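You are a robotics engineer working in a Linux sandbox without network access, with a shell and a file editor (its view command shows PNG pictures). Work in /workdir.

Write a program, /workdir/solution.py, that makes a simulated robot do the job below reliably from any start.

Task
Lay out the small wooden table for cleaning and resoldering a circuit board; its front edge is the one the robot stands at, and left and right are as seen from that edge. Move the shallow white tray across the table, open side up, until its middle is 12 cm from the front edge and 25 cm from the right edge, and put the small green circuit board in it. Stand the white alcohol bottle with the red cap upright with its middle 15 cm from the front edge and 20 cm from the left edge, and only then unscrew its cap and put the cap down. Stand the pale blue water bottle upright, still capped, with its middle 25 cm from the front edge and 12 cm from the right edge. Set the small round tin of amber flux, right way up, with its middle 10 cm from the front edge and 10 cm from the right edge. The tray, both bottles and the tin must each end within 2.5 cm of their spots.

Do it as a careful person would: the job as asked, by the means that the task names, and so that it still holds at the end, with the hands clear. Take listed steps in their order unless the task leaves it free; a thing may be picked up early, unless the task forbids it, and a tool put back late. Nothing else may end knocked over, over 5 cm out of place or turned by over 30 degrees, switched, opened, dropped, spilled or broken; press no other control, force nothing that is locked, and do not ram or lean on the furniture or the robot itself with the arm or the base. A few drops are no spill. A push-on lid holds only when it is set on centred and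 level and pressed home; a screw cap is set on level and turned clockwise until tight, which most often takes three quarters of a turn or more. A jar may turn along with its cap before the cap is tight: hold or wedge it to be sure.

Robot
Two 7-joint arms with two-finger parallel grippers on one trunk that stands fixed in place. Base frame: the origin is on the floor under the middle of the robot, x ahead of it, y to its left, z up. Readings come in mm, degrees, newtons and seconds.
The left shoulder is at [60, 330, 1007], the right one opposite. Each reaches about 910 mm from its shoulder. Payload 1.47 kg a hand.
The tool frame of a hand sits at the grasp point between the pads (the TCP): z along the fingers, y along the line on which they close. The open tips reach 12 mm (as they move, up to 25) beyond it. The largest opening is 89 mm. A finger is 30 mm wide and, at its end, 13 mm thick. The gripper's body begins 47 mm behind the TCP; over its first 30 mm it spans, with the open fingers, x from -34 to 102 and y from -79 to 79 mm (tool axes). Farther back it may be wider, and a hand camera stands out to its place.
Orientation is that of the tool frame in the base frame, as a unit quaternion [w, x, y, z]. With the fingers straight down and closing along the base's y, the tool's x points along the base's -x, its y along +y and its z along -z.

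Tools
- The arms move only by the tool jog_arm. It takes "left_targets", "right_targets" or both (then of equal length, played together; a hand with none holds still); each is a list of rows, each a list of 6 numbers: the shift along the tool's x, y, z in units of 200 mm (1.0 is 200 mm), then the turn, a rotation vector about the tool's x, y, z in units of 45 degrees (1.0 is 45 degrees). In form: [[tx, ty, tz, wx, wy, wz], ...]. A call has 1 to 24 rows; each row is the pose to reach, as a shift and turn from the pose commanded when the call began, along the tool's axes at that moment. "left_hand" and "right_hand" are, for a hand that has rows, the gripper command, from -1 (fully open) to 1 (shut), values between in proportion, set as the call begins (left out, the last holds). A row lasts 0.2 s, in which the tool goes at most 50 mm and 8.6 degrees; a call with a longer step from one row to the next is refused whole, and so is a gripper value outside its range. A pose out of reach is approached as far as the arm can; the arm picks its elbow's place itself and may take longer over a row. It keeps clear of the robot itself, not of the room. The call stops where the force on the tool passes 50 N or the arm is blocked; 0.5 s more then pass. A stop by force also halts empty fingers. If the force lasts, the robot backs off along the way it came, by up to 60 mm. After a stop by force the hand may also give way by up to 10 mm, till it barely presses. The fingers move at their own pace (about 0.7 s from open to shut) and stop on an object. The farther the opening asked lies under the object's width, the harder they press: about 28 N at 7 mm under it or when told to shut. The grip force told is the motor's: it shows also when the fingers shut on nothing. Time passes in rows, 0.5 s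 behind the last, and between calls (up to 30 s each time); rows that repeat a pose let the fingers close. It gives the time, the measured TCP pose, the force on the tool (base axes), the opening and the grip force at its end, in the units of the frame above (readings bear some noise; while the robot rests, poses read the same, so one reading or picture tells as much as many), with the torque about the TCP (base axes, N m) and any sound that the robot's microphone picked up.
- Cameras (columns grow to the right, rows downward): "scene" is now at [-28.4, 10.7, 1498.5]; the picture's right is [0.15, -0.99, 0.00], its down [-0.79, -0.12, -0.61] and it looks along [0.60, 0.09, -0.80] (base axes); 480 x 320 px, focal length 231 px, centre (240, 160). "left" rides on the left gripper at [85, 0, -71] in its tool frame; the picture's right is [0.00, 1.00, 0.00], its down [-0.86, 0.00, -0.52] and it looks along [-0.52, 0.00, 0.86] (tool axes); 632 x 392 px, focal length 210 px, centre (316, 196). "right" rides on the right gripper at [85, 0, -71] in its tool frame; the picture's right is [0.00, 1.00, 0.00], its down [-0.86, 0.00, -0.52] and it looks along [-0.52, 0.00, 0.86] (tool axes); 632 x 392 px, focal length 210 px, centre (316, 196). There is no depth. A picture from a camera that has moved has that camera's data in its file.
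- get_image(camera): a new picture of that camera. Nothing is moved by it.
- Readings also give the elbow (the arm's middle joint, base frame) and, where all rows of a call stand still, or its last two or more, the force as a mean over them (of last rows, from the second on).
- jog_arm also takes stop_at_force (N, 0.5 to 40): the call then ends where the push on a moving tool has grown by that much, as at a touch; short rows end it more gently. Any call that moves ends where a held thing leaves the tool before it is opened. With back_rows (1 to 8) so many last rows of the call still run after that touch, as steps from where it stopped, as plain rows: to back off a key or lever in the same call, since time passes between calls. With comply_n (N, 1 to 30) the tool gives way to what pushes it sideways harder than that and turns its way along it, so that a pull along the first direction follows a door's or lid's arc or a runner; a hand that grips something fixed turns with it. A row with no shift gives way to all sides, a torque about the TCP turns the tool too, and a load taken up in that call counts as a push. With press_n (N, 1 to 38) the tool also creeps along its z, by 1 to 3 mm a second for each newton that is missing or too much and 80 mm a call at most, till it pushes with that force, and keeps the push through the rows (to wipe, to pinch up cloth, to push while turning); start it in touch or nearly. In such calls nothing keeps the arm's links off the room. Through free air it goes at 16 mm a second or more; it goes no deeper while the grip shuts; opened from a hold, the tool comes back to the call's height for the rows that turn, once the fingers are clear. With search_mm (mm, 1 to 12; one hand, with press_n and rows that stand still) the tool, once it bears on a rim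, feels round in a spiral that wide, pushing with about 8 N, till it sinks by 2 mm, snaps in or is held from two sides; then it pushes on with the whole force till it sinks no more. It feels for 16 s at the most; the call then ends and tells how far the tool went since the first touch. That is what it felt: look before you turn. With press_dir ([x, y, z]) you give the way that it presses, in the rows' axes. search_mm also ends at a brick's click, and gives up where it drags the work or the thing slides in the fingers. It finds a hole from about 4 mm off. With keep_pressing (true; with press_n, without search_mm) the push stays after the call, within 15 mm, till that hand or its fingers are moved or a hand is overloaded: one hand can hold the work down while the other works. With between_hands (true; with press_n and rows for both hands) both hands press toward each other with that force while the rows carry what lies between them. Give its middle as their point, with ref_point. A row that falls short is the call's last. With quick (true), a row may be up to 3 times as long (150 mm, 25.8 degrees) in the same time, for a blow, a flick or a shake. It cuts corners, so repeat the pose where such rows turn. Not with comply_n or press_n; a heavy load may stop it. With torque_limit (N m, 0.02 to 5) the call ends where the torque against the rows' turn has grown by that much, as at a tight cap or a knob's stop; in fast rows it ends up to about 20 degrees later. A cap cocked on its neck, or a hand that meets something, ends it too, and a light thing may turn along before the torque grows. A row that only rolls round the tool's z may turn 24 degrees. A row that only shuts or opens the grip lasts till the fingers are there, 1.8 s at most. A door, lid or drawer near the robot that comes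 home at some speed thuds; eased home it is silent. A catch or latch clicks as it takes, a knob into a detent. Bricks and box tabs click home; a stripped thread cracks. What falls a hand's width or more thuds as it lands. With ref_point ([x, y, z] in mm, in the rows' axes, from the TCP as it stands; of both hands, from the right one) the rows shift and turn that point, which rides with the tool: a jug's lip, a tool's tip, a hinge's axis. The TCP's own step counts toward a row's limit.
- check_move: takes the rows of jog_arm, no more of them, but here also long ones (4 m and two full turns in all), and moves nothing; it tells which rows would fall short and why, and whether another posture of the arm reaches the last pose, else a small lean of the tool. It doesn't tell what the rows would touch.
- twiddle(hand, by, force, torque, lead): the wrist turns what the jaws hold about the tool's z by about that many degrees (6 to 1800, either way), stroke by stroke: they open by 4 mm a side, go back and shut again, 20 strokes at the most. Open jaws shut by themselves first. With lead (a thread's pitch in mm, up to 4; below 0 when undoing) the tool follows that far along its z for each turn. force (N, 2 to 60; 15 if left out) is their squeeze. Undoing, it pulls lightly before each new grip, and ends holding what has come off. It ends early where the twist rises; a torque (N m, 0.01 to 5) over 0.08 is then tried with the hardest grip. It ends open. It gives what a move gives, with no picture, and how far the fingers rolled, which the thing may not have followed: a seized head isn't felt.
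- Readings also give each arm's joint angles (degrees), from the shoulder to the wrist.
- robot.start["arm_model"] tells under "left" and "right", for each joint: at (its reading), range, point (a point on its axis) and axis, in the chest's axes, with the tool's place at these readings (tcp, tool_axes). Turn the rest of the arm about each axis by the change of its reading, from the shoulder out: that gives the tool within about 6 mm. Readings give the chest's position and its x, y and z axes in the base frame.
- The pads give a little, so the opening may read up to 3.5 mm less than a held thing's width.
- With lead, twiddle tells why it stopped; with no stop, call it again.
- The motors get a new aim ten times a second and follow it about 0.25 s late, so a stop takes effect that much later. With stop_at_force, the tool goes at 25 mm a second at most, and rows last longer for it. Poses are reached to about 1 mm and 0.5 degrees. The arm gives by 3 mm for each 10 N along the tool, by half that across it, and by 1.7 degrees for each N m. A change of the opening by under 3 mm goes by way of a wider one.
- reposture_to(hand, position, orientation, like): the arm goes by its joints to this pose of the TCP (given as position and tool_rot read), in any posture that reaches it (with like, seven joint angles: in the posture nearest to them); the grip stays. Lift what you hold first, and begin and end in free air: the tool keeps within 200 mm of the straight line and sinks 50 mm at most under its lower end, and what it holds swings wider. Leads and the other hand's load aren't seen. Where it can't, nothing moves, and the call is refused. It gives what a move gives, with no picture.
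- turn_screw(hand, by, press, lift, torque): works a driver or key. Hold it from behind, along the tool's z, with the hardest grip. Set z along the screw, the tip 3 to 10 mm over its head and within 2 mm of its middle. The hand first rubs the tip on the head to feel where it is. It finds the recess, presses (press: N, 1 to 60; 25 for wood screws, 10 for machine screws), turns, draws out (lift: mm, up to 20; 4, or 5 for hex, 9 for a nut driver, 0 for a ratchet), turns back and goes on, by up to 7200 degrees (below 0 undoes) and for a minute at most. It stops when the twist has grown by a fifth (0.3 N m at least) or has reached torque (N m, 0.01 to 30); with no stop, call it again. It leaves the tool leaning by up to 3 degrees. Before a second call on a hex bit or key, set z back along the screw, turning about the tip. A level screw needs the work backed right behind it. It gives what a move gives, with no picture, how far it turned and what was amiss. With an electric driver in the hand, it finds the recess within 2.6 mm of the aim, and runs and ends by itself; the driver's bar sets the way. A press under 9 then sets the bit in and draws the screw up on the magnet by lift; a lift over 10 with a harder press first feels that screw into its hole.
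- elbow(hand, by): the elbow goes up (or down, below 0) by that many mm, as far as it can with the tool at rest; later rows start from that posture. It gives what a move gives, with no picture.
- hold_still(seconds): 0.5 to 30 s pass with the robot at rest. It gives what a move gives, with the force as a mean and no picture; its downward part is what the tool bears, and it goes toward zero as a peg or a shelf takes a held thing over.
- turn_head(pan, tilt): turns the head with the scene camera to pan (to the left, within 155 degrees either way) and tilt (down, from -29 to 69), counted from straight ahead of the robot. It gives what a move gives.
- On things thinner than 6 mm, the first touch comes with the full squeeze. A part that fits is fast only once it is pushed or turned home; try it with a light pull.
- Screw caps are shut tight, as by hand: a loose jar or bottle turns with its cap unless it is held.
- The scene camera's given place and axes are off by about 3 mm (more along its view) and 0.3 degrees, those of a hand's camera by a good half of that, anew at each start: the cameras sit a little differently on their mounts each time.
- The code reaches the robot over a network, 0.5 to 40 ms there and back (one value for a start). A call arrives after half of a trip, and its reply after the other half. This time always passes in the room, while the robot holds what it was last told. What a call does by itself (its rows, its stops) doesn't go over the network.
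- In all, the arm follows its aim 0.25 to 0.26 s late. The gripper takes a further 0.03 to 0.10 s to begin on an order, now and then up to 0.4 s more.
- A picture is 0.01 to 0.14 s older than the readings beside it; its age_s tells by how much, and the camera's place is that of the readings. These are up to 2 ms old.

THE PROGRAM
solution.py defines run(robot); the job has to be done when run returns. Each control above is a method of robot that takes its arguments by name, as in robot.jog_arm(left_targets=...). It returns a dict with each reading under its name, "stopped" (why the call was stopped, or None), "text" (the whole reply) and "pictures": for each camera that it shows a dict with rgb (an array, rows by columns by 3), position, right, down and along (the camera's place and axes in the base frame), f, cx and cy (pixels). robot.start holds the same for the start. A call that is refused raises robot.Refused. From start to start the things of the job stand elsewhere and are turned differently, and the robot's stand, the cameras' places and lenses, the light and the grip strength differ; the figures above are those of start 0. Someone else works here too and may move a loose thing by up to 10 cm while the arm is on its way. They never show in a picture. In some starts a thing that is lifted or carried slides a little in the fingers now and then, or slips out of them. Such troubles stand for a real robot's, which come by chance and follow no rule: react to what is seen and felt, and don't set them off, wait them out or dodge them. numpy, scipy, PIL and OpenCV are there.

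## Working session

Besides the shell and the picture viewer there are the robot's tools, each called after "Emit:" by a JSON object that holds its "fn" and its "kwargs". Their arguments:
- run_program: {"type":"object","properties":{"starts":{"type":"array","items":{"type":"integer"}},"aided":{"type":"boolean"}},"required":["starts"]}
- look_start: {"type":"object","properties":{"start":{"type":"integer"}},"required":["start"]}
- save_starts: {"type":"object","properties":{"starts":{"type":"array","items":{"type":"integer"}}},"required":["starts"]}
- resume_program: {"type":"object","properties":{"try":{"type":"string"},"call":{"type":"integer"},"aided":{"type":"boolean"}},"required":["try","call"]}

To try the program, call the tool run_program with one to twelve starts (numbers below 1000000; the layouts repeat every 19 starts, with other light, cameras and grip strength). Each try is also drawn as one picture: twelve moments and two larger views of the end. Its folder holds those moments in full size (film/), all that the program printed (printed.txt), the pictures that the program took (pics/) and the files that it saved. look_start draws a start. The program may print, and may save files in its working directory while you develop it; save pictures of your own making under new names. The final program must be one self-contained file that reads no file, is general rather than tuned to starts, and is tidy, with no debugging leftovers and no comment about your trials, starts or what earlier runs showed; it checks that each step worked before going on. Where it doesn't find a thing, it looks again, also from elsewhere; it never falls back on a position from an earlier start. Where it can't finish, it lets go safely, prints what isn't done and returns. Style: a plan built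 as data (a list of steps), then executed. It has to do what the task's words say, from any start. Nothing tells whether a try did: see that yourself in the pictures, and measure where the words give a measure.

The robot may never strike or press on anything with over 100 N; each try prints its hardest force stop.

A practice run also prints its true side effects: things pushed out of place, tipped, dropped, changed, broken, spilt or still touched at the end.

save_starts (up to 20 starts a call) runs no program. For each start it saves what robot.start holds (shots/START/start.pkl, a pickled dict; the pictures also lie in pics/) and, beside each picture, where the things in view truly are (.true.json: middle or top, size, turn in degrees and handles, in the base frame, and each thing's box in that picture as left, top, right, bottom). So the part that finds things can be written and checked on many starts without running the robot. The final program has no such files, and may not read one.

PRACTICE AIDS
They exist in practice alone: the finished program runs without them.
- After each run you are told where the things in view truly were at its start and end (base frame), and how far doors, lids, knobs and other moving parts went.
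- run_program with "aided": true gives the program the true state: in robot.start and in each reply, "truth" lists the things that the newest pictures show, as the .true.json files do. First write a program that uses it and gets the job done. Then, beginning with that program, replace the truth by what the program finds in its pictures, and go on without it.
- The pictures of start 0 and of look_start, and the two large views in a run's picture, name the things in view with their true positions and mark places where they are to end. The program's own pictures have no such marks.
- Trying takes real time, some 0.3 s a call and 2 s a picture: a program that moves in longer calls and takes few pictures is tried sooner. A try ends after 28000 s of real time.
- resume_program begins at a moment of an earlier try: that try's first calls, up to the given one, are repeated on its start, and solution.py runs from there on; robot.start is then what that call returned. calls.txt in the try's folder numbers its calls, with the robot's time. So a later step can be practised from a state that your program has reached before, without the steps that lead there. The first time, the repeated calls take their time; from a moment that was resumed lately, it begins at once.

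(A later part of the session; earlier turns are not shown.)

```bash
cd /workdir; cat dev/parts/p2_arm.py; cat dev/parts/p3_things.py
```

```text
# ---------------------------------------------------------------- the robot's body

FINGER_BALLS = 18
ROBOT_TRUNK = [prism((12, 0), 750, (150, 462)), prism((-105, 0), 1600, radius=50),
               prism((60, 330), 1075, radius=90), prism((60, -330), 1075, radius=90)]


def tip_reach(opening):
    """How far the fingertips reach beyond the TCP."""
    return np.sqrt(55 ** 2 - (opening / 2 - 9) ** 2) - 29.7


def hand_balls(opening):
    """Balls (x, y, z, radius) that fill the hand, in its own frame, the fingers first."""
    tip, half = tip_reach(opening), opening / 2
    balls = [(x, s * (half + 6.5), tip - back, 6.5) for s in (-1, 1) for x in (-9, 0, 9) for back in (6.5, 19, 31)]
    for s in (-1, 1):
        balls += [(0, s * (half + 11), tip - 44, 14), (0, s * (half + 24), tip - 58, 12), (0, s * 72, -62, 17),
                  (3, s * 22, -95, 36), (0, s * 14, -135, 41)]
        balls += [(x, s * y, -62, 16) for x in (-6, 18) for y in (13, 38)]
    balls += [(-44, 0, -105, 25), (91, 0, -84, 23), (62, 0, -104, 12), (0, 0, -175, 46), (0, 0, -220, 42),
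              (0, 0, -265, 42)]
    return np.array(balls, float)


def placed(balls, position, axes):
    """Balls of the tool frame in the base frame, for one pose of the tool or many."""
    middles = position[..., None, :] + balls[:, :3] @ np.swapaxes(axes, -1, -2)
    return np.concatenate([middles, np.broadcast_to(balls[:, 3:], middles.shape[:-1] + (1,))], -1)


def hand_at(poses, opening):
    return placed(hand_balls(opening), poses[..., :3], tool_axes(poses))


class Arm:
    """The kinematics of one arm, to foresee where its links go."""

    def __init__(self, start, side):
        model = start["arm_model"][side]
        chest, chest_axes = np.array(start["chest position"]), np.array(start["chest axes"])
        self.zero, self.range = np.array(model["at"]), np.array(model["range"])
        self.points = chest + np.array(model["point"]) @ chest_axes
        self.axes = np.array(model["axis"]) @ chest_axes
        self.axes /= np.linalg.norm(self.axes, axis=1, keepdims=True)
        self.tcp = chest + np.array(model["tcp"]) @ chest_axes
        self.tool = Rotation.from_matrix((np.array(model["tool_axes"]) @ chest_axes).T).as_matrix()
        self.crosses = np.cross(np.eye(3), self.axes[:, None, :])
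        self.shoulder = self.points[1]

    def forward(self, joints):
        """The TCP, the tool's axes, and a point and the axis of each joint."""
        angles = np.radians(joints - self.zero)[:, None, None]
        spins = np.eye(3) + np.sin(angles) * self.crosses + (1 - np.cos(angles)) * (self.crosses @ self.crosses)
        turn, shift, points, axes = np.eye(3), np.zeros(3), np.empty((7, 3)), np.empty((7, 3))
        for i in range(7):
            points[i], axes[i] = turn @ self.points[i] + shift, turn @ self.axes[i]
            turn = turn @ spins[i]
            shift = points[i] - turn @ self.points[i]
        return turn @ self.tcp + shift, turn @ self.tool, points, axes

    def solve(self, joints, position, axes, rounds):
        """The joints that reach a pose by the least motion, as in the robot's jog, or None."""
        for _ in range(rounds):
            tcp, tool, points, hinges = self.forward(joints)
            error = np.concatenate([(position - tcp) / 1000, cv2.Rodrigues(axes @ tool.T)[0].ravel()])
            if np.abs(error).max() < 5e-4:
                free = np.minimum(joints - self.range[:, 0], self.range[:, 1] - joints).min()
                return joints if free > 12 and joints[3] > 34 else None
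            jacobian = np.hstack([np.cross(hinges, tcp - points) / 1000, hinges])
            step = np.degrees(jacobian @ np.linalg.solve(jacobian.T @ jacobian + 1e-5 * np.eye(6), error))
            joints = joints + step * min(1, 15 / np.abs(step).max())
        return None

    def posture(self, pose, swivel=0):
        """Joints for a pose with the elbow up, or swivelled to one side, or None."""
        axes = tool_axes(pose)
        joints = np.array([0, 10, swivel, 100, 0, 90 - pose[4], 0], float)
        tcp, tool = self.forward(joints)[:2]
        wrist = pose[:3] - 247 * axes[:, 2]
        swing = bearing(wrist - self.shoulder) - bearing(tcp - 247 * tool[:, 2] - self.shoulder)
        joints[0] = wrap(swing) * np.sign(self.axes[0, 2])
        _, tool, _, hinges = self.forward(joints)
        joints[6] = wrap(bearing(tool[:, 1]) - bearing(axes[:, 1])) * np.sign(hinges[6] @ tool[:, 2])
        return self.solve(joints, pose[:3], axes, 40)

    def follow(self, joints, poses):
        """The joints along a jog through the poses, or None if the arm can't go smoothly."""
        path = [joints]
        for position, axes in zip(poses[:, :3], tool_axes(poses)):
            joints = self.solve(path[-1], position, axes, 6)
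            if joints is None or np.abs(joints - path[-1]).max() > 14:
                return None
            path.append(joints)
        return np.array(path[1:])

    def stretch(self, poses):
        """How far the wrist joint is from the shoulder, at the least."""
        along = tool_axes(poses)[..., 2]
        wrist = poses[..., :3] - 247 * along - self.shoulder
        ahead = (wrist * along).sum(-1)
        return np.hypot(ahead, np.linalg.norm(wrist - ahead[..., None] * along, axis=-1) - 76)

    def twist(self, poses):
        """How far the hand is turned from facing away from the shoulder."""
        return wrap(poses[..., 3] - bearing(poses[..., :3] - self.shoulder))

    def strain(self, poses):
        """A cost for poses that are awkward for the arm, infinite for those out of its reach."""
        stretch, twist = self.stretch(poses), np.abs(self.twist(poses))
        cost = 0.1 * twist + 0.4 * np.clip(stretch - 570, 0, None) + 0.3 * np.clip(340 - stretch, 0, None)
        return np.where((twist < 158) & (stretch > 200) & (stretch < 636), cost, np.inf)

    def balls(self, joints, opening):
        """Balls that fill the hand and the arm, those of the upper arm last."""
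        tcp, tool, points, hinges = self.forward(joints)
        wrist, elbow = points[5], points[3]
        fore = hinges[4] * np.sign(hinges[4] @ (elbow - wrist))
        links = [(*(wrist + back * fore + s * hinges[5]), r) for back, r in ((0, 56), (70, 48)) for s in (-25, 25)]
        links += [(*(wrist + back * fore), 56) for back in (130, 190, 250, 310)]
        links += [(*(elbow + s * hinges[3]), 66) for s in (-50, 50)]
        links += [(*(self.shoulder + share * (points[2] - self.shoulder)), 62) for share in (0.8, 0.55)]
        return np.vstack([placed(hand_balls(opening), tcp, tool), links])


# ---------------------------------------------------------------- the things

@dataclass(frozen=True)
class Place:
    """Where a thing is: its middle, its turn and how high its underside is over the table."""
    xy: np.ndarray
    yaw: float = 0.0
    lift: float = 0.0
    inside: tuple = ()      # the thing that it lies in, if any


@dataclass(frozen=True)
class Grip:
    """The ways in which a thing may be taken."""
    spans: tuple            # (the hand's azimuth against the thing's, the width it closes on, its cost)
    leans: tuple            # the best first
    floor: float            # the fingertips' height over the thing's underside; at 0 they slide on the table
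    inset: float            # how far inside the pads' lowest corner the thing's middle line lies
    slack: float            # how much wider than the thing the fingers open
    squeeze: float = 12     # how much narrower than the thing they are told to close
    lift: float = 24        # how high it is carried
    shifts: tuple = (0,)    # how far off its middle it may be taken


@dataclass(frozen=True)
class Mark:
    """The coloured part by which a thing is found: a rounded block between two heights."""
    colours: tuple          # its own, then what it may look like under glare
    half: tuple
    radius: float
    low: float
    high: float


@dataclass(frozen=True)
class Kind:
    half: tuple             # half length and width of the core of its outline
    tiers: tuple            # (radius round that core, top), from the bottom up
    mark: Mark
    grip: Grip

    @property
    def is_round(self):
        return not any(self.half)

    @property
    def is_tall(self):
        return self.tiers[-1][1] > 50

    @property
    def reach(self):
        return np.hypot(*self.half) + self.tiers[0][0]

    def blocks(self, place):
        """Prisms that cover the thing with a safety margin."""
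        side, over = (12, 12) if self.is_tall else (4, 1.5)
        return [prism(place.xy, TOP + place.lift + top + over, self.half, radius + side, place.yaw)
                for radius, top in self.tiers]

    def balls(self, place):
        """Balls that fill a bottle, to tell what it hides."""
        return np.array([(*place.xy, TOP + place.lift + z, radius)
                         for z, radius in ((25, 34), (55, 34), (85, 34), (115, 34), (145, 20), (166, 18))])

    def underside(self, place):
        """Balls of no size that cover the thing's underside."""
        rim = outline(self.half, self.tiers[0][0])[0]
        points = np.vstack([rim[::2], rim[::6] / 2] if self.is_round else [rim * 1.03, rim[::4] / 2])
        return np.array([(*xy, TOP + place.lift, 0) for xy in place.xy + turned(points, place.yaw)])


def outline(half, radius):
    """Points round a circle or a rounded rectangle, and the outward direction at each."""
    if not any(half):
        normals = heading(np.arange(0, 360, 15.0))[:, :2]
        return radius * normals, normals
    count = 7 if max(half) < 100 else 20
    normals = np.repeat([[1.0, 0], [0, 1], [-1, 0], [0, -1]], count, axis=0)
    along = np.tile(np.linspace(-0.85, 0.85, count), 4)[:, None] * normals[:, ::-1]
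    return (normals + along) * half + radius * normals, normals


def all_round(width):
    return tuple((turn, width, 0) for turn in range(0, 360, 15))


BOTTLE_TIERS = ((35, 130), (30, 145), (18, 175))
BY_THE_CAP = Grip(all_round(35), (0, 15, 30, 45, 60), floor=156, inset=10, slack=32, lift=20)
BY_THE_NECK = replace(BY_THE_CAP, spans=all_round(26), floor=158)
BY_THE_BODY = Grip(all_round(69), (85, 75, 65), floor=62, inset=17, slack=20)
ON_THE_CAP = Grip(all_round(35), (0,), floor=160, inset=0, slack=20)
CAP_IN_HAND = replace(ON_THE_CAP, floor=1)

KINDS = {
    "tray": Kind((52, 34.5), ((3, 16),), Mark(("pale",), (52, 34.5), 3, 0, 16),
                 Grip(((0, 75, 0), (180, 75, 0)), (0, 15, 30, 45, -15, -30), floor=5.5, inset=12, slack=14,
                      shifts=(0, -15, 15, -30, 30))),
    "board": Kind((30, 21), ((0, 3),), Mark(("green", "not wood"), (30, 21), 0, 0, 1),
                  Grip(((90, 60, 0), (270, 60, 0), (0, 42, 20), (180, 42, 20)), (15, 25, -15), floor=0, inset=2,
                       slack=11, squeeze=3, lift=30)),
    "tin": Kind((0, 0), ((25, 14),), Mark(("amber", "not wood"), (0, 0), 24, 12, 14),
                Grip(all_round(50), (0, 15, 30, 45, -15, -30), floor=2.5, inset=8, slack=22, lift=26)),
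    "alcohol bottle": Kind((0, 0), BOTTLE_TIERS, Mark(("red",), (0, 0), 17.5, 159, 175), BY_THE_CAP),
    "water bottle": Kind((0, 0), BOTTLE_TIERS, Mark(("blue",), (0, 0), 17.5, 159, 175), BY_THE_CAP),
    "cap": Kind((0, 0), ((17.5, 16),), Mark(("red",), (0, 0), 17.5, 0, 16),
                Grip(all_round(35), (0, 15, 30, 45), floor=2.5, inset=8, slack=22)),
}
OPEN_BOTTLE = Kind((0, 0), BOTTLE_TIERS, Mark(("white",), (0, 0), 33, 100, 130), BY_THE_NECK)
TABLE_MARK = Mark(("wood",), tuple(TABLE_SIZE / 2), 0, 0, 0)
TRAY_FLOOR = 3.0
CEILING = TOP + 187


@dataclass(frozen=True)
class Hold:
    """One way of holding a thing."""
    side: str
    grip: Grip
    turn: float
    width: float
    lean: float
    shift: float

    @property
    def opening(self):
        return min(self.width + self.grip.slack, FULL_OPENING)

    def pose(self, place):
        """The hand's pose when it holds the thing at this place."""
        pose = np.array([*place.xy, TOP + place.lift + self.grip.floor, place.yaw + self.turn, self.lean])
        axes, sign = tool_axes(pose), np.sign(self.lean)
        corner = np.array([-14 * sign, 0, tip_reach(self.width)])
        offset = self.shift * heading(pose[3]) - axes @ (corner + self.grip.inset * np.array([sign, 0, -1]))
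        return shifted(pose, [offset[0], offset[1], -axes[2] @ corner])


class Scene:
    """What is known of the table and the things on it."""

    def __init__(self, table):
        self.table = table
        self.kinds = dict(KINDS)
        self.places = {}
        self.clutter = []

    def blocks(self, *without):
        """Prisms over everything on the table but the things named."""
        return self.clutter + [block for name, place in self.places.items() if name not in without
                               for block in self.kinds[name].blocks(place)]

    def board_in_tray(self):
        if not {"board", "tray"} <= self.places.keys():
            return False
        board, tray = self.places["board"], self.places["tray"]
        corners = board.xy + turned(np.array(list(product((-30, 30), (-21, 21)))), board.yaw)
        return bool((np.abs(turned(corners - tray.xy, -tray.yaw)) < (56, 38.5)).all())

    def riders(self, name):
        """The thing and what goes along with it."""
        return (name, "board") if name == "tray" and self.board_in_tray() else (name,)
```

```bash
cd /workdir; cat dev/parts/p4_vision.py
```

```text
# ---------------------------------------------------------------- seeing

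def ramp(values, start, end):
    return np.clip((values - start) / (end - start), 0, 1).astype(np.float32)


def colour_maps(rgb):
    """How much each pixel looks like each colour. The table's wood sets the white balance."""
    red, green, blue = cv2.split(np.log(cv2.GaussianBlur(rgb.astype(np.float32), (0, 0), 0.7) + 4))
    tones = np.stack([red - green, green - blue, green])
    wooden = tones[:, (np.abs(tones[0] - 0.35) < 0.15) & (np.abs(tones[1] - 0.42) < 0.17)]
    wood = np.median(wooden, axis=1) if wooden.shape[1] > 500 else (0.3, 0.39, 4.8)
    warm, yellow, light = tones - np.float32(wood)[:, None, None] + np.float32([0.28, 0.32, 0])[:, None, None]
    off_wood = ramp(np.hypot(warm - 0.29, (yellow - 0.34) / 1.5), 0.09, 0.23)
    grey = ramp(np.hypot(warm, yellow), 0.3, 0.12)
    return {"wood": (1 - off_wood) * ramp(light, -0.9, -0.5),
            "not wood": np.maximum(off_wood, ramp(light, 0.25, 0.45)),
            "pale": ramp(warm, 0.22, 0.08) * ramp(yellow, -0.2, -0.1) * ramp(light, -1.5, -1.1),
            "white": grey * ramp(light, -0.25, 0.15),
            "green": ramp(yellow - warm, 0.07, 0.2) * ramp(warm, 0.2, 0.08),
            "amber": ramp(yellow, 0.42, 0.75) * ramp(warm, 0.12, 0.24),
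            "red": ramp(warm - yellow, 0.2, 0.55),
            "blue": ramp(yellow, -0.24, -0.52)}


class View:
    """A picture, and how far each of its pixels is known to see."""

    def __init__(self, picture, balls):
        self.position = np.array(picture["position"], float)
        self.axes = np.array([picture["right"], picture["down"], picture["along"]], float)
        self.focal, self.centre = picture["f"], np.array([picture["cx"], picture["cy"]]) - 0.5
        self.maps = colour_maps(picture["rgb"])
        rows, columns = np.indices(picture["rgb"].shape[:2])
        rays = np.stack([columns - self.centre[0], rows - self.centre[1], np.full(rows.shape, self.focal)], -1)
        self.rays = unit(rays @ self.axes).astype(np.float32)
        self.reach = np.full(rows.shape, 5000, np.float32)
        self.hide(balls)

    def hide(self, balls):
        """Takes note that nothing behind these balls shows."""
        for middle, radius in zip(balls[:, :3] - self.position, balls[:, 3]):
            far = np.linalg.norm(middle)
            radius = 1.1 * radius + 0.012 * far
            if far > radius + 15:
                covered = self.rays @ np.float32(middle) > np.sqrt(far ** 2 - radius ** 2)
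                self.reach[covered] = np.minimum(self.reach[covered], far - radius)

    def sample(self, colours, points):
        """How much the points look like each colour, and whether they show at all."""
        own = (points - self.position) @ self.axes.T
        pixels = np.where(own[..., 2:] > 20, own[..., :2] / np.maximum(own[..., 2:], 1) * self.focal + self.centre, -9)
        where = pixels.reshape(-1, 2).T[::-1]
        shows = map_coordinates(self.reach, where, order=0).reshape(own.shape[:-1]) > np.linalg.norm(own, axis=-1)
        return np.array([map_coordinates(self.maps[colour], where, order=1).reshape(shows.shape)
                         for colour in colours]), shows

    def grain(self, points):
        """How many mm a pixel covers at the points."""
        return np.linalg.norm(points - self.position, axis=-1) / self.focal

    def contrast(self, mark, lift, guesses, depths):
        """For each colour and each guess of (x, y, yaw): the step in colour along the mark's outline, and how
        much of the outline shows."""
        rim, normals = (turned(part, guesses[:, 2:]) for part in outline(mark.half, mark.radius))
        rim = rim + guesses[:, None, :2]
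        is_near = ((self.position[:2] - rim) * normals).sum(-1) > 0
        points = np.dstack([rim, TOP + lift + np.where(is_near, mark.low, mark.high)])
        rays, normals = unit(points - self.position), np.pad(normals, ((0, 0), (0, 0), (0, 1)))
        outward = unit(normals - rays * (rays * normals).sum(-1, keepdims=True))
        steps = np.hypot(np.reshape(depths, (-1, 1, 1)), self.grain(points))[..., None] * outward
        inner, inner_shows = self.sample(mark.colours, points - steps)
        outer, outer_shows = self.sample(mark.colours, points + steps)
        shows = inner_shows & outer_shows
        return ((inner - outer) * shows).mean((1, 3)), shows.mean((0, 2))


@dataclass(frozen=True)
class Match:
    """How well a mark fits the pictures at a place."""
    guess: np.ndarray
    score: float        # over all pictures, in the colour that fits each best
    proof: float        # in the picture where its own colour fits best


def scores(views, mark, lift, guesses, depths):
    """How well each guess fits all pictures together, the sharper ones counting for more."""
    total = weight = 0
    for view in views:
        steps, shows = view.contrast(mark, lift, guesses, depths)
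        sharpness = view.grain(np.c_[guesses[:, :2], np.full(len(guesses), TOP + lift + mark.high)]) ** -2
        total, weight = total + sharpness * steps.max(0), weight + sharpness * shows
    return total / (weight + 0.004)


def refine(views, mark, lift, guess, sizes):
    """The best fit near a guess, in ever finer steps."""
    spin = np.degrees(1 / max(mark.half)) if any(mark.half) else 0
    moves = np.unique(np.array(list(product(range(-2, 3), repeat=3))) * (1, 1, spin), axis=0)
    for size in sizes:
        guesses = guess + size * moves
        fits = scores(views, mark, lift, guesses, (size, 2.2 * size))
        guess = guesses[np.argmax(fits - 0.002 * np.linalg.norm(moves / (1, 1, spin or 1), axis=1))]
    depths = (sizes[0], 2 * sizes[0])
    proofs = [steps[0, 0] / max(shows[0], 0.7)
              for steps, shows in (view.contrast(mark, lift, guess[None], depths) for view in views)]
    return Match(guess, scores(views, mark, lift, guess[None], depths)[0], max(proofs))


def search(views, mark, lift, spots, yaws, sizes):
    """The best fit of a mark anywhere among the spots."""
    guesses = np.array([(*xy, yaw) for xy in spots for yaw in yaws])
    fits = scores(views, replace(mark, colours=mark.colours[:1]), lift, guesses, (2 * sizes[0],))
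    return refine(views, mark, lift, guesses[np.argmax(fits)], sizes)


def shown_in(views, colour, points):
    """For each picture and point: whether it shows there in this colour, and whether it shows at all."""
    likeness, shows = map(np.array, zip(*(view.sample([colour], points) for view in views)))
    return (likeness[:, 0] > 0.5) & shows, shows


def find_table(views):
    """The table, or None. Its front edge is the long one that is nearer to the robot."""
    spots = np.mgrid[-300:1400:20, -1200:1200:20].reshape(2, -1).T
    wooden, shows = shown_in(views, "wood", np.c_[spots, np.full(len(spots), TOP)])
    spots = spots[shows.any(0) & (wooden == shows).all(0)]
    if len(spots) < 100:
        return None
    middles = np.median(spots, axis=0) + np.mgrid[-210:211:30, -210:211:30].reshape(2, -1).T
    match = search(views, TABLE_MARK, 0, middles, range(0, 180, 6), (16, 8, 4, 2, 1))
    table = Table(match.guess[:2], match.guess[2])
    return table if table.to_own(np.zeros(2))[1] < TABLE_SIZE[1] / 2 else replace(table, yaw=table.yaw - 180)


def locate(views, table, kind, known):
    """Where a thing is, or None if the pictures don't show; `known` is its last place, if any."""
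    mark, lift, sizes = kind.mark, known.lift if known else 0.0, (4, 2, 1, 0.5)
    best = refine(views, mark, lift, np.array([*known.xy, known.yaw]), sizes) if known else None
    if best is None or best.score < 0.7:
        spots = table.grid(7).reshape(-1, 2)
        middles = np.c_[spots, np.full(len(spots), TOP + lift + mark.high)]
        spots = spots[shown_in(views, mark.colours[0], middles)[0].any(0)]
        if len(spots):
            match = search(views, mark, lift, spots, [0] if kind.is_round else range(0, 180, 15), sizes)
            if min(match.score, match.proof) > max(0.5, best.score + 0.1 if best else 0):
                best = match
    if best is None or best.score < 0.4:
        return None
    yaw = known.yaw + wrap(best.guess[2] - known.yaw, 180) if known else best.guess[2]
    return Place(best.guess[:2], yaw, lift)


def find_clutter(views, scene):
    """Prisms over whatever else lies on the table."""
    spots = scene.table.grid(5, inset=15)
    points = np.pad(spots, ((0, 0), (0, 0), (0, 1)), constant_values=TOP + 8)
    odd, shows = shown_in(views, "not wood", points)
    balls = np.pad(points, ((0, 0), (0, 0), (0, 1)))[:, :, None]
    known = [block for name, place in scene.places.items() for block in scene.kinds[name].blocks(place)]
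    mask = shows.any(0) & (odd == shows).all(0) & (clearance(balls, known) > 12)
    mask = cv2.morphologyEx(mask.astype(np.uint8), cv2.MORPH_OPEN, np.ones((2, 2), np.uint8))
    count, labels = cv2.connectedComponents(cv2.dilate(mask, np.ones((3, 3), np.uint8)))
    boxes = [cv2.minAreaRect(np.float32(spots[labels == label])) for label in range(1, count)]
    return [prism(middle, TOP + 40, np.divide(size, 2), 4, yaw) for middle, size, yaw in boxes]
```

```bash
cd /workdir; cat dev/parts/p5_plan.py
```

```text
# ---------------------------------------------------------------- planning the arms' ways

STANDOFF = 60
STROKE = 130
SWIVELS = (0, 50, -50, 100, -100)


@dataclass(frozen=True)
class Approach:
    """A hold, and the pose and posture over the table from which the hand comes down to it."""
    hold: Hold
    hover: np.ndarray
    posture: np.ndarray


class Roadmap:
    """A grid of places over the table and of azimuths of the hand, with the cheapest way from each to a goal."""
    STEP, TURN, COST_PER_MM = 20, 15, 0.08

    def __init__(self, table, goal, azimuth):
        self.table, self.goal = table, goal
        uv = table.to_own(goal)
        self.lines = [at + self.STEP * np.arange(-((at - 15) // self.STEP), (size - 15 - at) // self.STEP + 1)
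                      for at, size in zip(uv, TABLE_SIZE)]
        self.places = table.to_base(np.stack(np.meshgrid(*self.lines, indexing="ij"), -1))
        self.azimuths = azimuth + np.arange(0, 360, self.TURN)
        self.nodes = np.arange(self.places[..., 0].size * len(self.azimuths)).reshape(*self.places.shape[:2], -1)
        self.costs = self.next = None

    def around(self, xy, azimuth):
        """The nodes next to a place and an azimuth, and how far each is from them."""
        gaps = [np.abs(line - at) for line, at in zip(self.lines, self.table.to_own(xy))]
        gaps.append(np.abs(wrap(self.azimuths - azimuth)))
        near = [np.argsort(gap)[:2] for gap in gaps]
        spans = np.meshgrid(*(gap[some] for gap, some in zip(gaps, near)), indexing="ij")
        return self.nodes[np.ix_(*near)].ravel(), np.linalg.norm(spans, axis=0).ravel()

    def solve(self, tolls, prices):
        """Works the ways out from the extra cost per mm at each node and that of ending at each azimuth."""
        tolls, sink = tolls.ravel(), self.nodes.size
        ends = self.nodes.reshape(-1, len(self.azimuths))[self.around(self.goal, 0)[0][0] // len(self.azimuths)]
        edges = [(np.full_like(ends, sink), ends, 1 + prices / self.COST_PER_MM)]
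        padded = np.pad(self.nodes, ((1, 1), (1, 1), (0, 0)), constant_values=-1)
        for move in product((-1, 0, 1), repeat=3):
            there = np.roll(padded, move, (0, 1, 2))[1:-1, 1:-1].ravel()
            here = np.flatnonzero(there >= 0)
            length = np.linalg.norm(np.multiply(move, (self.STEP, self.STEP, self.TURN))) + 0.1
            edges.append((here, there[here], length * (1 + tolls[here] + tolls[there[here]])))
        here, there, cost = map(np.concatenate, zip(*edges))
        usable = np.isfinite(cost)
        graph = csr_matrix((cost[usable], (here[usable], there[usable])), shape=(sink + 1, sink + 1))
        self.costs, self.next = dijkstra(graph, indices=sink, return_predecessors=True)

    def entry(self, xy, azimuth):
        nodes, gaps = self.around(xy, azimuth)
        costs = self.costs[nodes] + 2 * gaps
        return nodes[costs.argmin()], costs.min()

    def cost(self, xy, azimuth):
        """What the way from here costs over a free straight one."""
        return (self.entry(xy, azimuth)[1] - distance(xy, self.goal)) * self.COST_PER_MM

    def way(self, xy, azimuth):
        """Rows of (x, y, azimuth) along the smoothed way from here to the goal, or None."""
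        node, cost = self.entry(xy, azimuth)
        if np.isinf(cost):
            return None
        rows = [(*xy, azimuth)]
        while node != self.nodes.size:
            i, j, k = np.unravel_index(node, self.nodes.shape)
            rows.append((*self.places[i, j], rows[-1][2] + wrap(self.azimuths[k] - rows[-1][2])))
            node = self.next[node]
        rows = np.pad(rows, ((4, 4), (0, 0)), "reflect", reflect_type="odd")
        return gaussian_filter1d(rows, 1.0, axis=0)[4:-4]


class Planner:
    """Finds holds and ways that keep hands, arms and loads off everything else."""

    def __init__(self, arms, scene):
        self.arms, self.scene = arms, scene
        self.failed = []

    def room(self, side, path, opening, blocks, other):
        """For each posture, how much room is to spare; `other` are the balls of the other arm."""
        table = self.scene.table
        balls = np.array([self.arms[side].balls(joints, opening) for joints in path])
        return np.minimum.reduce([clearance(balls, blocks + table.walls()),
                                  clearance(balls[:, FINGER_BALLS:], [table.block(TOP + 4)]),
                                  clearance(balls[:, :-2], ROBOT_TRUNK),
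                                  gap_between(balls, other) - 10])

    def jog(self, side, joints, corners, opening, blocks, other):
        """The posture after a jog through the corners, or None if it can't be done freely."""
        path = self.arms[side].follow(joints, subdivide(corners))
        if path is not None and self.room(side, path, opening, blocks, other).min() > 0:
            return path[-1]
        return None

    def climb(self, side, joints, pose, opening, blocks, other):
        """The corners of a way back from a thing and up over the bottles, and the posture there."""
        back = backed_off(pose, STANDOFF)
        balls = hand_at(back, opening)
        rise = max(CEILING + 22 - (balls[:, 2] - balls[:, 3]).min(), 0)
        inward = heading(bearing(self.arms[side].shoulder - back[:3]))
        for slant in (0, 50, 100, -50):
            hover = shifted(back, rise * UP + slant * inward)
            posture = self.jog(side, joints, [pose, back, hover], opening, blocks, other)
            if posture is not None:
                return [back, hover], posture
        return None

    def approaches(self, hold, place, blocks, other, swivels=SWIVELS):
        """The ways down to a hold, with the elbow in one place after another."""
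        pose = hold.pose(place)
        for swivel in swivels:
            joints = self.arms[hold.side].posture(pose, swivel)
            way = joints is not None and self.climb(hold.side, joints, pose, hold.opening, blocks, other)
            if way:
                yield Approach(hold, way[0][-1], way[1])

    def reach(self, hold, place, joints, pose, blocks, other):
        """The posture at a hold when the hand comes from this pose, or None."""
        target = hold.pose(place)
        corners = [facing(pose, target[3]), backed_off(target, STANDOFF), target]
        return self.jog(hold.side, joints, corners, hold.opening, blocks, other)

    def holds(self, grip, place, blocks, sides=SIDES):
        """The holds for which the hand has room at a place, each with its cost, the cheapest first."""
        found = []
        for side, lean, shift in product(sides, grip.leans, grip.shifts):
            for turn, width, cost in grip.spans:
                hold = Hold(side, grip, turn, width, lean, shift)
                if grip.floor or self.tips_on_table(hold, place):
                    cost += 0.6 * abs(lean - grip.leans[0]) + 10 * (lean < 0) + 0.6 * abs(shift)
                    found.append((hold, cost + 25 * self.failed.count(hold)))
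        costs = self.awkwardness([(hold, place) for hold, _ in found], blocks)
        return sorted(((hold, cost + more) for (hold, cost), more in zip(found, costs) if np.isfinite(more)),
                      key=lambda pair: pair[1])

    def tips_on_table(self, hold, place):
        across = heading(place.yaw + hold.turn + 90)[:2] * (hold.opening / 2 + 2)
        return self.scene.table.inset(np.array([place.xy + across, place.xy - across])).min() > 0

    def awkwardness(self, cases, blocks):
        """A cost for each (hold, place): infinite where the open hand has no room or the arm no reach."""
        costs = np.full(len(cases), np.inf)
        poses = np.array([hold.pose(place) for hold, place in cases])
        for side, opening in {(hold.side, hold.opening) for hold, _ in cases}:
            some = np.flatnonzero([(hold.side, hold.opening) == (side, opening) for hold, _ in cases])
            spare = clearance(hand_at(poses[some], opening), blocks + self.scene.table.walls())
            costs[some] = np.where(spare > 0, self.arms[side].strain(poses[some]) + 1.5 * np.clip(14 - spare, 0, None),
                                   np.inf)
        return costs

    def roadmap(self, name, hold, goal, without):
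        """The cheapest ways from all over the table to the goal, for a thing in this hold."""
        scene, kind = self.scene, self.scene.kinds[name]
        blocks, beside_goal = scene.blocks(*without), scene.blocks(*without, *goal.inside)
        wanted = goal.yaw + 90 - hold.turn if goal.inside else scene.places[name].yaw
        roads = Roadmap(scene.table, goal.xy, wanted + hold.turn)
        ends = [replace(goal, yaw=azimuth - hold.turn) for azimuth in roads.azimuths]
        offsets = np.array([hold.pose(Place(np.zeros(2), end.yaw, hold.grip.lift)) for end in ends])
        soles = np.array([kind.underside(Place(np.zeros(2), end.yaw)) for end in ends])
        poses = np.pad(roads.places, ((0, 0), (0, 0), (0, 3)))[:, :, None] + offsets
        shadows = np.pad(roads.places, ((0, 0), (0, 0), (0, 2)))[:, :, None, None] + soles
        spare = np.minimum(clearance(hand_at(poses, hold.width)[..., FINGER_BALLS - 6:, :], blocks),
                           clearance(shadows + (0, 0, hold.grip.lift, 0), blocks))
        hazard = np.clip(12 - clearance(shadows, beside_goal), 0, 20)
        hazard += np.clip(kind.reach + 10 - scene.table.inset(roads.places), 0, None)[..., None]
        tolls = (0.05 * hazard * (4 if kind.is_tall else 1) + 0.05 * np.clip(15 - spare, 0, None)
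                 + 0.01 * self.arms[hold.side].strain(poses))
        tolls[spare < 0] = np.inf
        askew = np.abs(wrap(roads.azimuths - roads.azimuths[0], 180))
        prices = self.awkwardness([(hold, end) for end in ends], beside_goal)
        prices += np.where(askew > 1, np.inf if goal.inside else 0 if kind.is_round else askew, 0)
        prices[clearance(soles + (*goal.xy, 0, 0), beside_goal) < 0] = np.inf
        roads.solve(tolls, prices)
        return roads

    def carry(self, name, hold, roads, goal, joints, without, other):
        """The poses of a way along the roadmap that the whole arm can go, or None."""
        start = self.scene.places[name]
        blocks, beside_goal = self.scene.blocks(*without), self.scene.blocks(*without, *goal.inside)
        way = roads.way(start.xy, start.yaw + hold.turn)
        if way is None:
            return None
        poses = [hold.pose(Place(np.array([x, y]), azimuth - hold.turn, hold.grip.lift)) for x, y, azimuth in way]
        end = raised(poses[-1], goal.lift - hold.grip.lift)
        over = self.jog(hold.side, joints, [hold.pose(start), *poses], hold.width, blocks, other)
        down = None if over is None else self.jog(hold.side, over, [poses[-1], end], hold.width, beside_goal, other)
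        return poses if down is not None and self.climb(hold.side, down, end, hold.opening, beside_goal, other) else None

    def transfer(self, name, goal, idle, ignoring=(), tries=30):
        """The best approach for taking a thing to a goal, or None; `idle` are the balls of the resting arms."""
        kind, start = self.scene.kinds[name], self.scene.places[name]
        without = self.scene.riders(name) + ignoring
        blocks, maps, best, least = self.scene.blocks(*without), {}, None, np.inf
        for hold, cost in self.holds(kind.grip, start, blocks):
            if cost + 12 > least or not tries:
                break
            family = replace(hold, turn=0)
            if family not in maps:
                maps[family] = self.roadmap(name, hold, goal, without)
            cost += maps[family].cost(start.xy, start.yaw + hold.turn)
            if cost + 5 >= least:
                continue
            tries, other = tries - 1, idle[OTHER[hold.side]]
            for way in islice(self.approaches(hold, start, blocks, other), 3):
                joints = self.reach(hold, start, way.posture, way.hover, blocks, other)
                if joints is not None and self.carry(name, hold, maps[family], goal, joints, without, other):
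                    best, least = way, cost
                    break
        return best

    def unscrewing(self, name, idle, ignoring=()):
        """The approaches of the hand that steadies a bottle and of the one that turns its cap, or None."""
        place, blocks = self.scene.places[name], self.scene.blocks(name, *ignoring)
        turns = {side: sorted((hold for hold, _ in self.holds(ON_THE_CAP, place, blocks, [side])),
                              key=lambda hold: abs(self.arms[side].twist(hold.pose(place)) + STROKE / 2))
                 for side in SIDES}
        steadies = [hold for hold, _ in self.holds(BY_THE_BODY, place, blocks) if turns[OTHER[hold.side]]]
        for swivel, steady in product(SWIVELS, steadies[:40]):
            side = OTHER[steady.side]
            for way in self.approaches(steady, place, blocks, idle[side], [swivel]):
                joints = self.reach(steady, place, way.posture, way.hover, blocks, idle[side])
                if joints is None:
                    continue
                other = self.arms[steady.side].balls(joints, steady.width)
                for hold in turns[side][:4]:
                    sweep = np.array([shifted(hold.pose(place), [0, 0, 0, turn]) for turn in range(-20, STROKE + 30, 20)])
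                    if gap_between(hand_at(sweep, hold.opening), other).min() > 10:
                        for second in self.approaches(hold, place, blocks, other):
                            return way, second
        return None

    def cap_way(self, hold, joints, pose, spots, other):
        """A spot for the cap just lifted off its bottle and the corners of the way there, or None."""
        blocks = self.scene.blocks("cap")
        inward = -np.sign(self.arms[hold.side].twist(pose))
        for spot, turn in product(islice(spots, 25), (0, 45 * inward, 90 * inward, -45 * inward, 135 * inward)):
            end = replace(hold, turn=pose[3] + turn).pose(spot)
            corners = [pose, raised(end, pose[2] - end[2]), raised(end, hold.grip.lift), end]
            down = self.jog(hold.side, joints, corners, hold.width, blocks, other)
            if down is not None and self.climb(hold.side, down, end, hold.opening, blocks, other):
                return spot, corners[1:3]
        return None

    def free_spots(self, name, keep_clear):
        """Spots with room for a thing and a hand, the nearest first and none close to another."""
        scene, reach = self.scene, self.scene.kinds[name].reach
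        spots = scene.table.grid(20, reach + 45).reshape(-1, 2)
        balls = np.pad(spots, ((0, 0), (0, 2)))[:, None] + (0, 0, TOP, reach)
        room = clearance(balls, scene.blocks(*scene.riders(name)) + keep_clear)
        costs = np.linalg.norm(spots - scene.places[name].xy, axis=1) + 5 * np.clip(65 - room, 0, None)
        chosen = []
        for spot in spots[room > 20][np.argsort(costs[room > 20])]:
            if all(distance(spot, other) > 55 for other in chosen):
                chosen.append(spot)
                yield Place(spot)

    def route(self, side, start, end, opening, other):
        """Postures through which the arm gets from one to another above the bottles, or None."""
        arm, ceiling = self.arms[side], [self.scene.table.block(CEILING)]
        least = min(self.room(side, [start, end], opening, ceiling, other).min() - 2, 0)

        def lack(vias):
            stops = [start, *vias, end]
            path = np.vstack([np.linspace(a, b, int(np.abs(b - a).max() / 5) + 2) for a, b in zip(stops, stops[1:])])
            sags = [TOP + 150 - arm.forward(joints)[0][2] for joints in path[::3]]
            return np.linalg.norm(np.clip([*(least - self.room(side, path, opening, ceiling, other)), *sags], 0, None))

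        chance = np.random.default_rng(0)
        for count, rounds in ((0, 0), (1, 120), (2, 250)):
            straight = vias = np.linspace(start, end, count + 2)[1:-1]
            lacking = lack(vias)
            for _ in range(rounds if lacking else 0):
                others = vias + 0.15 * (straight - vias) + chance.normal(0, 7, vias.shape)
                others = np.clip(others, arm.range[:, 0] + 12, arm.range[:, 1] - 12)
                if (less := lack(others)) < lacking:
                    vias, lacking = others, less
                if not lacking:
                    break
            if not lacking:
                return [*vias, end]
        return None

    def rest_pose(self, side):
        """Beside the table, out of the other arm's way, with the camera on the table."""
        shoulder, outward = self.arms[side].shoulder, 1 if side == "left" else -1
        toward = bearing(self.scene.table.middle - shoulder[:2])
        return np.array([*(shoulder + 330 * heading(toward + 55 * outward))[:2], TOP + 400, toward + 10 * outward, 35])

    def lookout(self, side, swing=0):
        """High over the table, with the camera looking down on all of it."""
        shoulder = self.arms[side].shoulder
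        toward = bearing(self.scene.table.middle - shoulder[:2]) + swing
        radius = np.clip(distance(self.scene.table.middle, shoulder) - 70, 400, 600)
        return np.array([*(shoulder + radius * heading(toward))[:2], TOP + 380, toward, 35])
```

```bash
cd /workdir; cat dev/parts/p6_job.py
```

```text
# ---------------------------------------------------------------- driving the robot

class Setback(Exception):
    """Something went otherwise than planned; the table has to be looked at anew."""


def quaternion(axes):
    x, y, z, w = Rotation.from_matrix(axes).as_quat()
    return [float(w), float(x), float(y), float(z)]


class Body:
    """The robot's controls and its newest readings."""

    def __init__(self, robot):
        self.robot, self.now = robot, robot.start
        self.arms = {side: Arm(robot.start, side) for side in SIDES}

    def call(self, control, **arguments):
        try:
            self.now = getattr(self.robot, control)(**arguments)
        except self.robot.Refused as refusal:
            raise Setback(f"{control} was refused: {refusal}") from refusal
        return self.now

    def picture(self, camera):
        return self.robot.get_image(camera=camera)["pictures"][camera]

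    def frame(self, side):
        w, x, y, z = self.now[f"{side}_tool_rot"]
        return np.array(self.now[f"{side}_position"], float), Rotation.from_quat([x, y, z, w]).as_matrix()

    def pose(self, side):
        position, axes = self.frame(side)
        azimuth = bearing(axes[:, 1]) + 90
        return np.array([*position, azimuth, np.degrees(np.arctan2(axes[:, 2] @ heading(azimuth), -axes[2, 2]))])

    def joints(self, side):
        return np.array(self.now[f"{side}_joint angles"], float)

    def opening(self, side):
        return float(np.clip(self.now[f"{side}_gripper_width"], 0, FULL_OPENING))

    def balls(self, side):
        links = self.arms[side].balls(self.joints(side), self.opening(side))
        hand = placed(hand_balls(self.opening(side)), *self.frame(side))
        return np.vstack([hand, links[len(hand):]])

    def is_holding(self, side, width):
        return abs(self.opening(side) - width) < 4.5 and self.now[f"{side}_grasp_force"] > 1.2

    def jog(self, side, corners, step, **options):
        """Goes along the corners; tells why it was stopped, if it was."""
        poses = subdivide([facing(self.pose(side), corners[0][3]), *corners], step, 7)
        for first in range(0, len(poses), 24):
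            position, axes = self.frame(side)
            some = poses[first:first + 24]
            turns = Rotation.from_matrix(axes.T @ tool_axes(some)).as_rotvec(degrees=True)
            rows = np.hstack([(some[:, :3] - position) @ axes / 200, turns / 45])
            stopped = self.call("jog_arm", **{f"{side}_targets": rows.tolist()}, **options)["stopped"]
            if stopped:
                return stopped
            if np.linalg.norm(self.frame(side)[0] - some[-1, :3]) > 20:
                raise Setback(f"the {side} arm fell short")
        return None

    def move(self, side, corners, step=35, precision=8.0):
        """Goes along the corners through free air, and makes up for what it ends off the last one."""
        for way in (corners, corners[-1:]):
            stopped = self.jog(side, way, step)
            if stopped:
                raise Setback(f"the {side} arm was {stopped}")
            if np.linalg.norm(self.frame(side)[0] - corners[-1][:3]) < precision:
                break

    def feel(self, side, pose, force=3):
        """Goes slowly to a pose; tells whether something stopped it on the way."""
        return bool(self.jog(side, [pose], 20, stop_at_force=force))

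    def grip(self, side, opening, rows=1, **options):
        command = float(np.clip(1 - 2 * opening / FULL_OPENING, -1, 1))
        self.call("jog_arm", **{f"{side}_targets": [[0.0] * 6] * rows, f"{side}_hand": command}, **options)

    def scrape(self, side, opening):
        """Closes the fingers while their tips slide on the table."""
        press = {"press_n": 4, "press_dir": (-UP @ self.frame(side)[1]).tolist()}
        self.call("jog_arm", **{f"{side}_targets": [[0.0] * 6] * 3}, **press)
        self.grip(side, opening, rows=5, **press)

    def swing(self, side, posture, pose=None, splits=2):
        """Goes by the joints to a posture, in halves if the whole way is refused."""
        position, axes = self.arms[side].forward(posture)[:2] if pose is None else (pose[:3], tool_axes(pose))
        try:
            stopped = self.call("reposture_to", hand=side, position=position.tolist(), orientation=quaternion(axes),
                                like=posture.tolist())["stopped"]
        except Setback:
            if not splits:
                raise
            self.swing(side, (self.joints(side) + posture) / 2, None, splits - 1)
            self.swing(side, posture, pose, splits - 1)
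        else:
            if stopped:
                raise Setback(f"the {side} arm was {stopped}")


# ---------------------------------------------------------------- doing the work

class Worker:
    """The skills that the steps of the plan are made of."""

    def __init__(self, robot, goals):
        self.body = Body(robot)
        self.goals = goals
        self.scene = Scene(self.find_table())
        self.planner = Planner(self.body.arms, self.scene)
        self.seen = set()

    # ---- looking

    def survey(self, names):
        """Looks over the table from one lookout after another until the things named are seen."""
        arms, seen = self.body.arms, set()
        sides = sorted(SIDES, key=lambda side: distance(arms[side].shoulder, self.spot("tray")))
        for side, swing in product(sides, (0, 18, -18)):
            self.visit(side, self.planner.lookout(side, swing))
            self.look(side, OTHER[side], "scene", overview=True)
            self.seen = seen = seen | self.seen
            if set(names) <= seen:
                return

    def sight(self, name, *cameras):
        """Looks, and makes sure that a thing is still about where the hand is headed."""
        before = self.scene.places[name]
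        self.look(*cameras)
        after = self.scene.places[name]
        if name not in self.seen or distance(before.xy, after.xy) > 25 or abs(before.yaw - after.yaw) > 20:
            raise Setback(f"the {name} is not where it was")

    def spot(self, name):
        return self.scene.table.to_base(self.goals[name])

    # ---- getting about

    def travel(self, side, posture, pose):
        body = self.body
        if np.abs(body.joints(side) - posture).max() < 4:
            return
        stops = self.planner.route(side, body.joints(side), posture, body.opening(side), body.balls(OTHER[side]))
        if stops is None:
            raise Setback(f"there is no free way for the {side} arm")
        for via in stops[:-1]:
            body.swing(side, via)
        body.swing(side, posture, pose)

    def rest(self, side):
        pose = self.planner.rest_pose(side)
        self.travel(side, self.body.arms[side].posture(pose), pose)

    def visit(self, side, pose):
        self.rest(OTHER[side])
        self.travel(side, self.body.arms[side].posture(pose), pose)

    def resting(self):
        """The balls of each arm at its rest."""
        return {side: arm.balls(arm.posture(self.planner.rest_pose(side)), FULL_OPENING)
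                for side, arm in self.body.arms.items()}

    # ---- taking and letting go

    def come_near(self, name, way):
        """Brings the open hand close to a thing, looking as it goes; gives the posture it will hold it in."""
        body, hold, side = self.body, way.hold, way.hold.side
        self.travel(side, way.posture, way.hover)
        body.grip(side, hold.opening)
        for cameras in ((side, OTHER[side], "scene"), (side,)):
            self.sight(name, *cameras)
            place = self.scene.places[name]
            joints = self.planner.reach(hold, place, body.joints(side), body.pose(side),
                                        self.scene.blocks(*self.scene.riders(name)), body.balls(OTHER[side]))
            if joints is None:
                raise Setback(f"there is no room to take the {name}")
            if len(cameras) > 1:
                body.move(side, [backed_off(hold.pose(place), STANDOFF)])
        return joints

    def close_in(self, name, hold):
        """Brings the open fingers round a thing, gently over the last stretch."""
        body, side, target = self.body, hold.side, hold.pose(self.scene.places[name])
        on_table = hold.grip.floor == 0
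        body.move(side, [backed_off(target, 45 if hold.grip is BY_THE_BODY else 22)], step=20, precision=2.5)
        touched = body.feel(side, backed_off(target, -8 if on_table else 0))
        if touched and body.pose(side)[2] - target[2] > 3 or np.linalg.norm((body.pose(side) - target)[:2]) > 6:
            self.planner.failed.append(hold)
            raise Setback(f"the fingers met something on their way to the {name}")

    def take(self, name, hold):
        self.close_in(name, hold)
        close = self.body.scrape if hold.grip.floor == 0 else self.body.grip
        close(hold.side, hold.width - hold.grip.squeeze)
        if not self.body.is_holding(hold.side, hold.width):
            self.planner.failed.append(hold)
            raise Setback(f"the fingers did not get the {name}")

    def bear(self, name, hold, corners, step):
        """Carries a thing along the corners, and makes sure that it is still held."""
        self.body.move(hold.side, corners, step, precision=3)
        if not self.body.is_holding(hold.side, hold.width):
            raise Setback(f"the {name} slipped out of the fingers")

    def let_go(self, name, hold):
        """Sets down whatever is held, opens the fingers and takes the hand up over the bottles."""
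        body, side = self.body, hold.side
        pose, standing = body.pose(side), hold.pose(Place(np.zeros(2)))[2]
        if body.is_holding(side, hold.width) and pose[2] > standing + 4:
            body.feel(side, raised(pose, standing - 5 - pose[2]))
        if body.opening(side) < hold.opening - 3:
            body.grip(side, hold.opening)
        pose, balls = body.pose(side), body.balls(side)
        if (balls[:, 2] - balls[:, 3])[:len(hand_balls(0))].min() > CEILING + 10:
            return
        way = self.planner.climb(side, body.joints(side), pose, hold.opening,
                                 self.scene.blocks(name, "tray", "board"), body.balls(OTHER[side]))
        back = backed_off(pose, STANDOFF)
        body.move(side, way[0] if way else [back, raised(back, max(CEILING + 60 - back[2], 0))], step=30)

    # ---- whole actions

    def transfer(self, name, way, goal):
        """Picks a thing up, carries it low over the table and sets it down at the goal."""
        body, scene, hold, side = self.body, self.scene, way.hold, way.hold.side
        self.rest(OTHER[side])
        try:
            joints = self.come_near(name, way)
            riders = scene.riders(name)
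            roads = self.planner.roadmap(name, hold, goal, riders)
            poses = self.planner.carry(name, hold, roads, goal, joints, riders, body.balls(OTHER[side]))
            if poses is None:
                self.planner.failed.append(hold)
                raise Setback(f"there is no free way for the {name}")
            self.take(name, hold)
            self.bear(name, hold, poses[:1], step=10)
            step = 16 if scene.kinds[name].is_tall else 24
            self.bear(name, hold, list(resample(poses, step - 1, 6.5)), step)
            yaw = 0.0 if scene.kinds[name].is_round else poses[-1][3] - hold.turn
            scene.places.update({rider: Place(goal.xy, yaw, hold.grip.lift) for rider in riders})
            self.line_up(name, hold, goal)
        finally:
            self.seen = set()
            self.let_go(name, hold)
            scene.places.update({rider: replace(place, lift=0.0) for rider, place in scene.places.items()})
        self.look(side, "scene")

    def line_up(self, name, hold, goal):
        """Sees how the thing sits in the fingers and brings it right over its goal, if that is still free."""
        scene = self.scene
        self.look(hold.side)
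        held, turn = scene.places[name], 0.0
        if goal.inside:
            goal = scene.places[goal.inside[0]]
            turn = wrap(goal.yaw - held.yaw, 90)
        if distance(held.xy, goal.xy) > 30:
            raise Setback(f"the {name} is not over its goal")
        if distance(held.xy, goal.xy) > 2.5 or abs(turn) > 3:
            self.bear(name, hold, [shifted(self.body.pose(hold.side), [*(goal.xy - held.xy), 0, turn])], step=10)
        scene.places[name] = Place(goal.xy, held.yaw + turn, held.lift)

    def unscrew(self, name, steadying, turning):
        """One hand steadies the bottle while the other takes its cap off and puts that down."""
        hold = turning.hold
        self.rest(hold.side)
        try:
            self.come_near(name, steadying)
            self.take(name, steadying.hold)
            try:
                self.come_near(name, turning)
                self.close_in(name, hold)
                self.twist_off(hold)
                self.scene.kinds[name] = OPEN_BOTTLE
                hold = replace(hold, grip=CAP_IN_HAND)
                self.put_cap_down(name, hold)
            finally:
                self.let_go("cap" if hold.grip is CAP_IN_HAND else name, hold)
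                self.rest(hold.side)
        finally:
            self.seen = set()
            self.let_go(name, steadying.hold)
        self.look(steadying.hold.side, "scene")

    def twist_off(self, hold):
        """Turns the cap by as much as the wrist can at ease, again and again, until it lifts off."""
        body, side = self.body, hold.side
        start = body.pose(side)
        for squeeze in (30, 30, 30, 40, 50, 60, 60, 60, 60):
            firmly = {"torque": 2} if squeeze > 40 else {}
            body.call("twiddle", hand=side, by=-STROKE, force=squeeze, lead=-3, **firmly)
            if body.is_holding(side, hold.width):
                if not body.feel(side, raised(body.pose(side), 25), force=6):
                    return
                body.grip(side, hold.opening)
            body.move(side, [raised(start, body.pose(side)[2] - start[2])])
        raise Setback("the cap did not come off")

    def put_cap_down(self, name, hold):
        body, scene, side = self.body, self.scene, hold.side
        scene.places["cap"] = scene.places[name]
        way = self.planner.cap_way(hold, body.joints(side), body.pose(side), self.spare_spots("cap"),
                                   body.balls(OTHER[side]))
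        if way is None:
            raise Setback("there is no room for the cap")
        scene.places["cap"] = way[0]
        self.bear("cap", hold, way[1], step=30)

    def spare_spots(self, name, *keep_clear):
        """Free spots for a thing that leave every other thing's goal free, and the places given."""
        goals = [prism(self.spot(other), 3000, radius=KINDS[other].reach) for other in self.goals if other != name]
        return self.planner.free_spots(name, goals + [prism(xy, 3000, radius=70) for xy in keep_clear])

    def set_aside(self, name, *keep_clear):
        """Moves a thing to a spare spot; tells whether there was a way to."""
        idle = self.resting()
        for spot in islice(self.spare_spots(name, *keep_clear), 8):
            way = self.planner.transfer(name, spot, idle, tries=8)
            if way:
                self.transfer(name, way, spot)
                return True
        return False

    def make_room(self, name, goal, is_possible):
        """Moves aside a thing without which the work on the one named is possible."""
        places, ends = self.scene.places, (self.scene.places[name].xy, goal)
        others = [other for other in places
                  if other not in self.scene.riders(name) and self.scene.kinds[other] is not OPEN_BOTTLE]
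        others.sort(key=lambda other: min(distance(places[other].xy, end) for end in ends))
        return any(is_possible(self.scene.riders(other)) and self.set_aside(other, *ends) for other in others)

    def bring(self, name, goal):
        """Takes a thing to its goal or, where that can't be done at once, a step toward it."""
        idle = self.resting()
        way = self.planner.transfer(name, goal, idle)
        if way:
            self.transfer(name, way, goal)
        elif not (self.make_room(name, goal.xy, lambda gone: self.planner.transfer(name, goal, idle, gone, tries=10))
                  or self.set_aside(name, self.scene.places[name].xy)):
            raise Setback(f"there is no way to move the {name}")

    def uncap(self, name):
        idle = self.resting()
        ways = self.planner.unscrewing(name, idle)
        if ways:
            self.unscrew(name, *ways)
        elif not self.make_room(name, self.scene.places[name].xy,
                                lambda gone: self.planner.unscrewing(name, idle, gone)):
            raise Setback(f"there is no way to hold the {name}")


# ---------------------------------------------------------------- the plan

@dataclass(frozen=True)
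class SetOut:
    """A thing is to stand with its middle so far from the table's left and front edges."""
    name: str
    from_left: float
    from_front: float

    @property
    def things(self):
        return {self.name}

    def __str__(self):
        return f"set the {self.name} on its spot"

    def is_done(self, worker):
        return distance(worker.scene.places[self.name].xy, worker.spot(self.name)) < 14

    def attempt(self, worker):
        worker.bring(self.name, Place(worker.spot(self.name)))


@dataclass(frozen=True)
class PutInTray:
    name: str

    @property
    def things(self):
        return {self.name, "tray"}

    def __str__(self):
        return f"put the {self.name} in the tray"

    def is_done(self, worker):
        return worker.scene.board_in_tray()

    def attempt(self, worker):
        worker.bring(self.name, replace(worker.scene.places["tray"], lift=TRAY_FLOOR, inside=("tray",)))


@dataclass(frozen=True)
class Uncap:
    name: str

    @property
    def things(self):
        return {self.name}

    def __str__(self):
        return f"unscrew the cap of the {self.name} and put it down"

    def is_done(self, worker):
        return worker.scene.kinds[self.name] is OPEN_BOTTLE

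    def attempt(self, worker):
        worker.uncap(self.name)


PLAN = [
    SetOut("tray", from_left=TABLE_SIZE[0] - 250, from_front=120),
    PutInTray("board"),
    SetOut("alcohol bottle", from_left=200, from_front=150),
    Uncap("alcohol bottle"),
    SetOut("water bottle", from_left=TABLE_SIZE[0] - 120, from_front=250),
    SetOut("tin", from_left=TABLE_SIZE[0] - 100, from_front=100),
]
ATTEMPTS = 8
ROUNDS = 3


def is_seen_done(worker, step):
    return step.things <= worker.seen and step.is_done(worker)


def carry_out(worker, step):
    """Works at a step until it is seen to be done; tells whether it is."""
    for attempts_left in range(ATTEMPTS, -1, -1):
        try:
            if not step.things <= worker.seen:
                worker.survey(step.things)
            if is_seen_done(worker, step) or not attempts_left or not step.things <= worker.seen:
                break
            step.attempt(worker)
        except Setback as setback:
            print(f"{step}: {setback}")
            worker.seen = set()
    return is_seen_done(worker, step)


def run(robot):
    left_to_do = PLAN
    try:
        worker = Worker(robot, {step.name: (step.from_left, step.from_front)
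                                for step in PLAN if isinstance(step, SetOut)})
        things = set().union(*(step.things for step in PLAN))
        worker.survey(things)
        for _ in range(ROUNDS):
            went_through = all(carry_out(worker, step) for step in PLAN)
            worker.survey(things)
            left_to_do = [step for step in PLAN if not is_seen_done(worker, step)]
            if not left_to_do or not went_through:
                break
        for side in SIDES:
            worker.rest(side)
    except Setback as setback:
        print(f"stopping: {setback}")
    for step in left_to_do:
        print(f"not done: {step}")
    if not left_to_do:
        print("the table is laid out")
```

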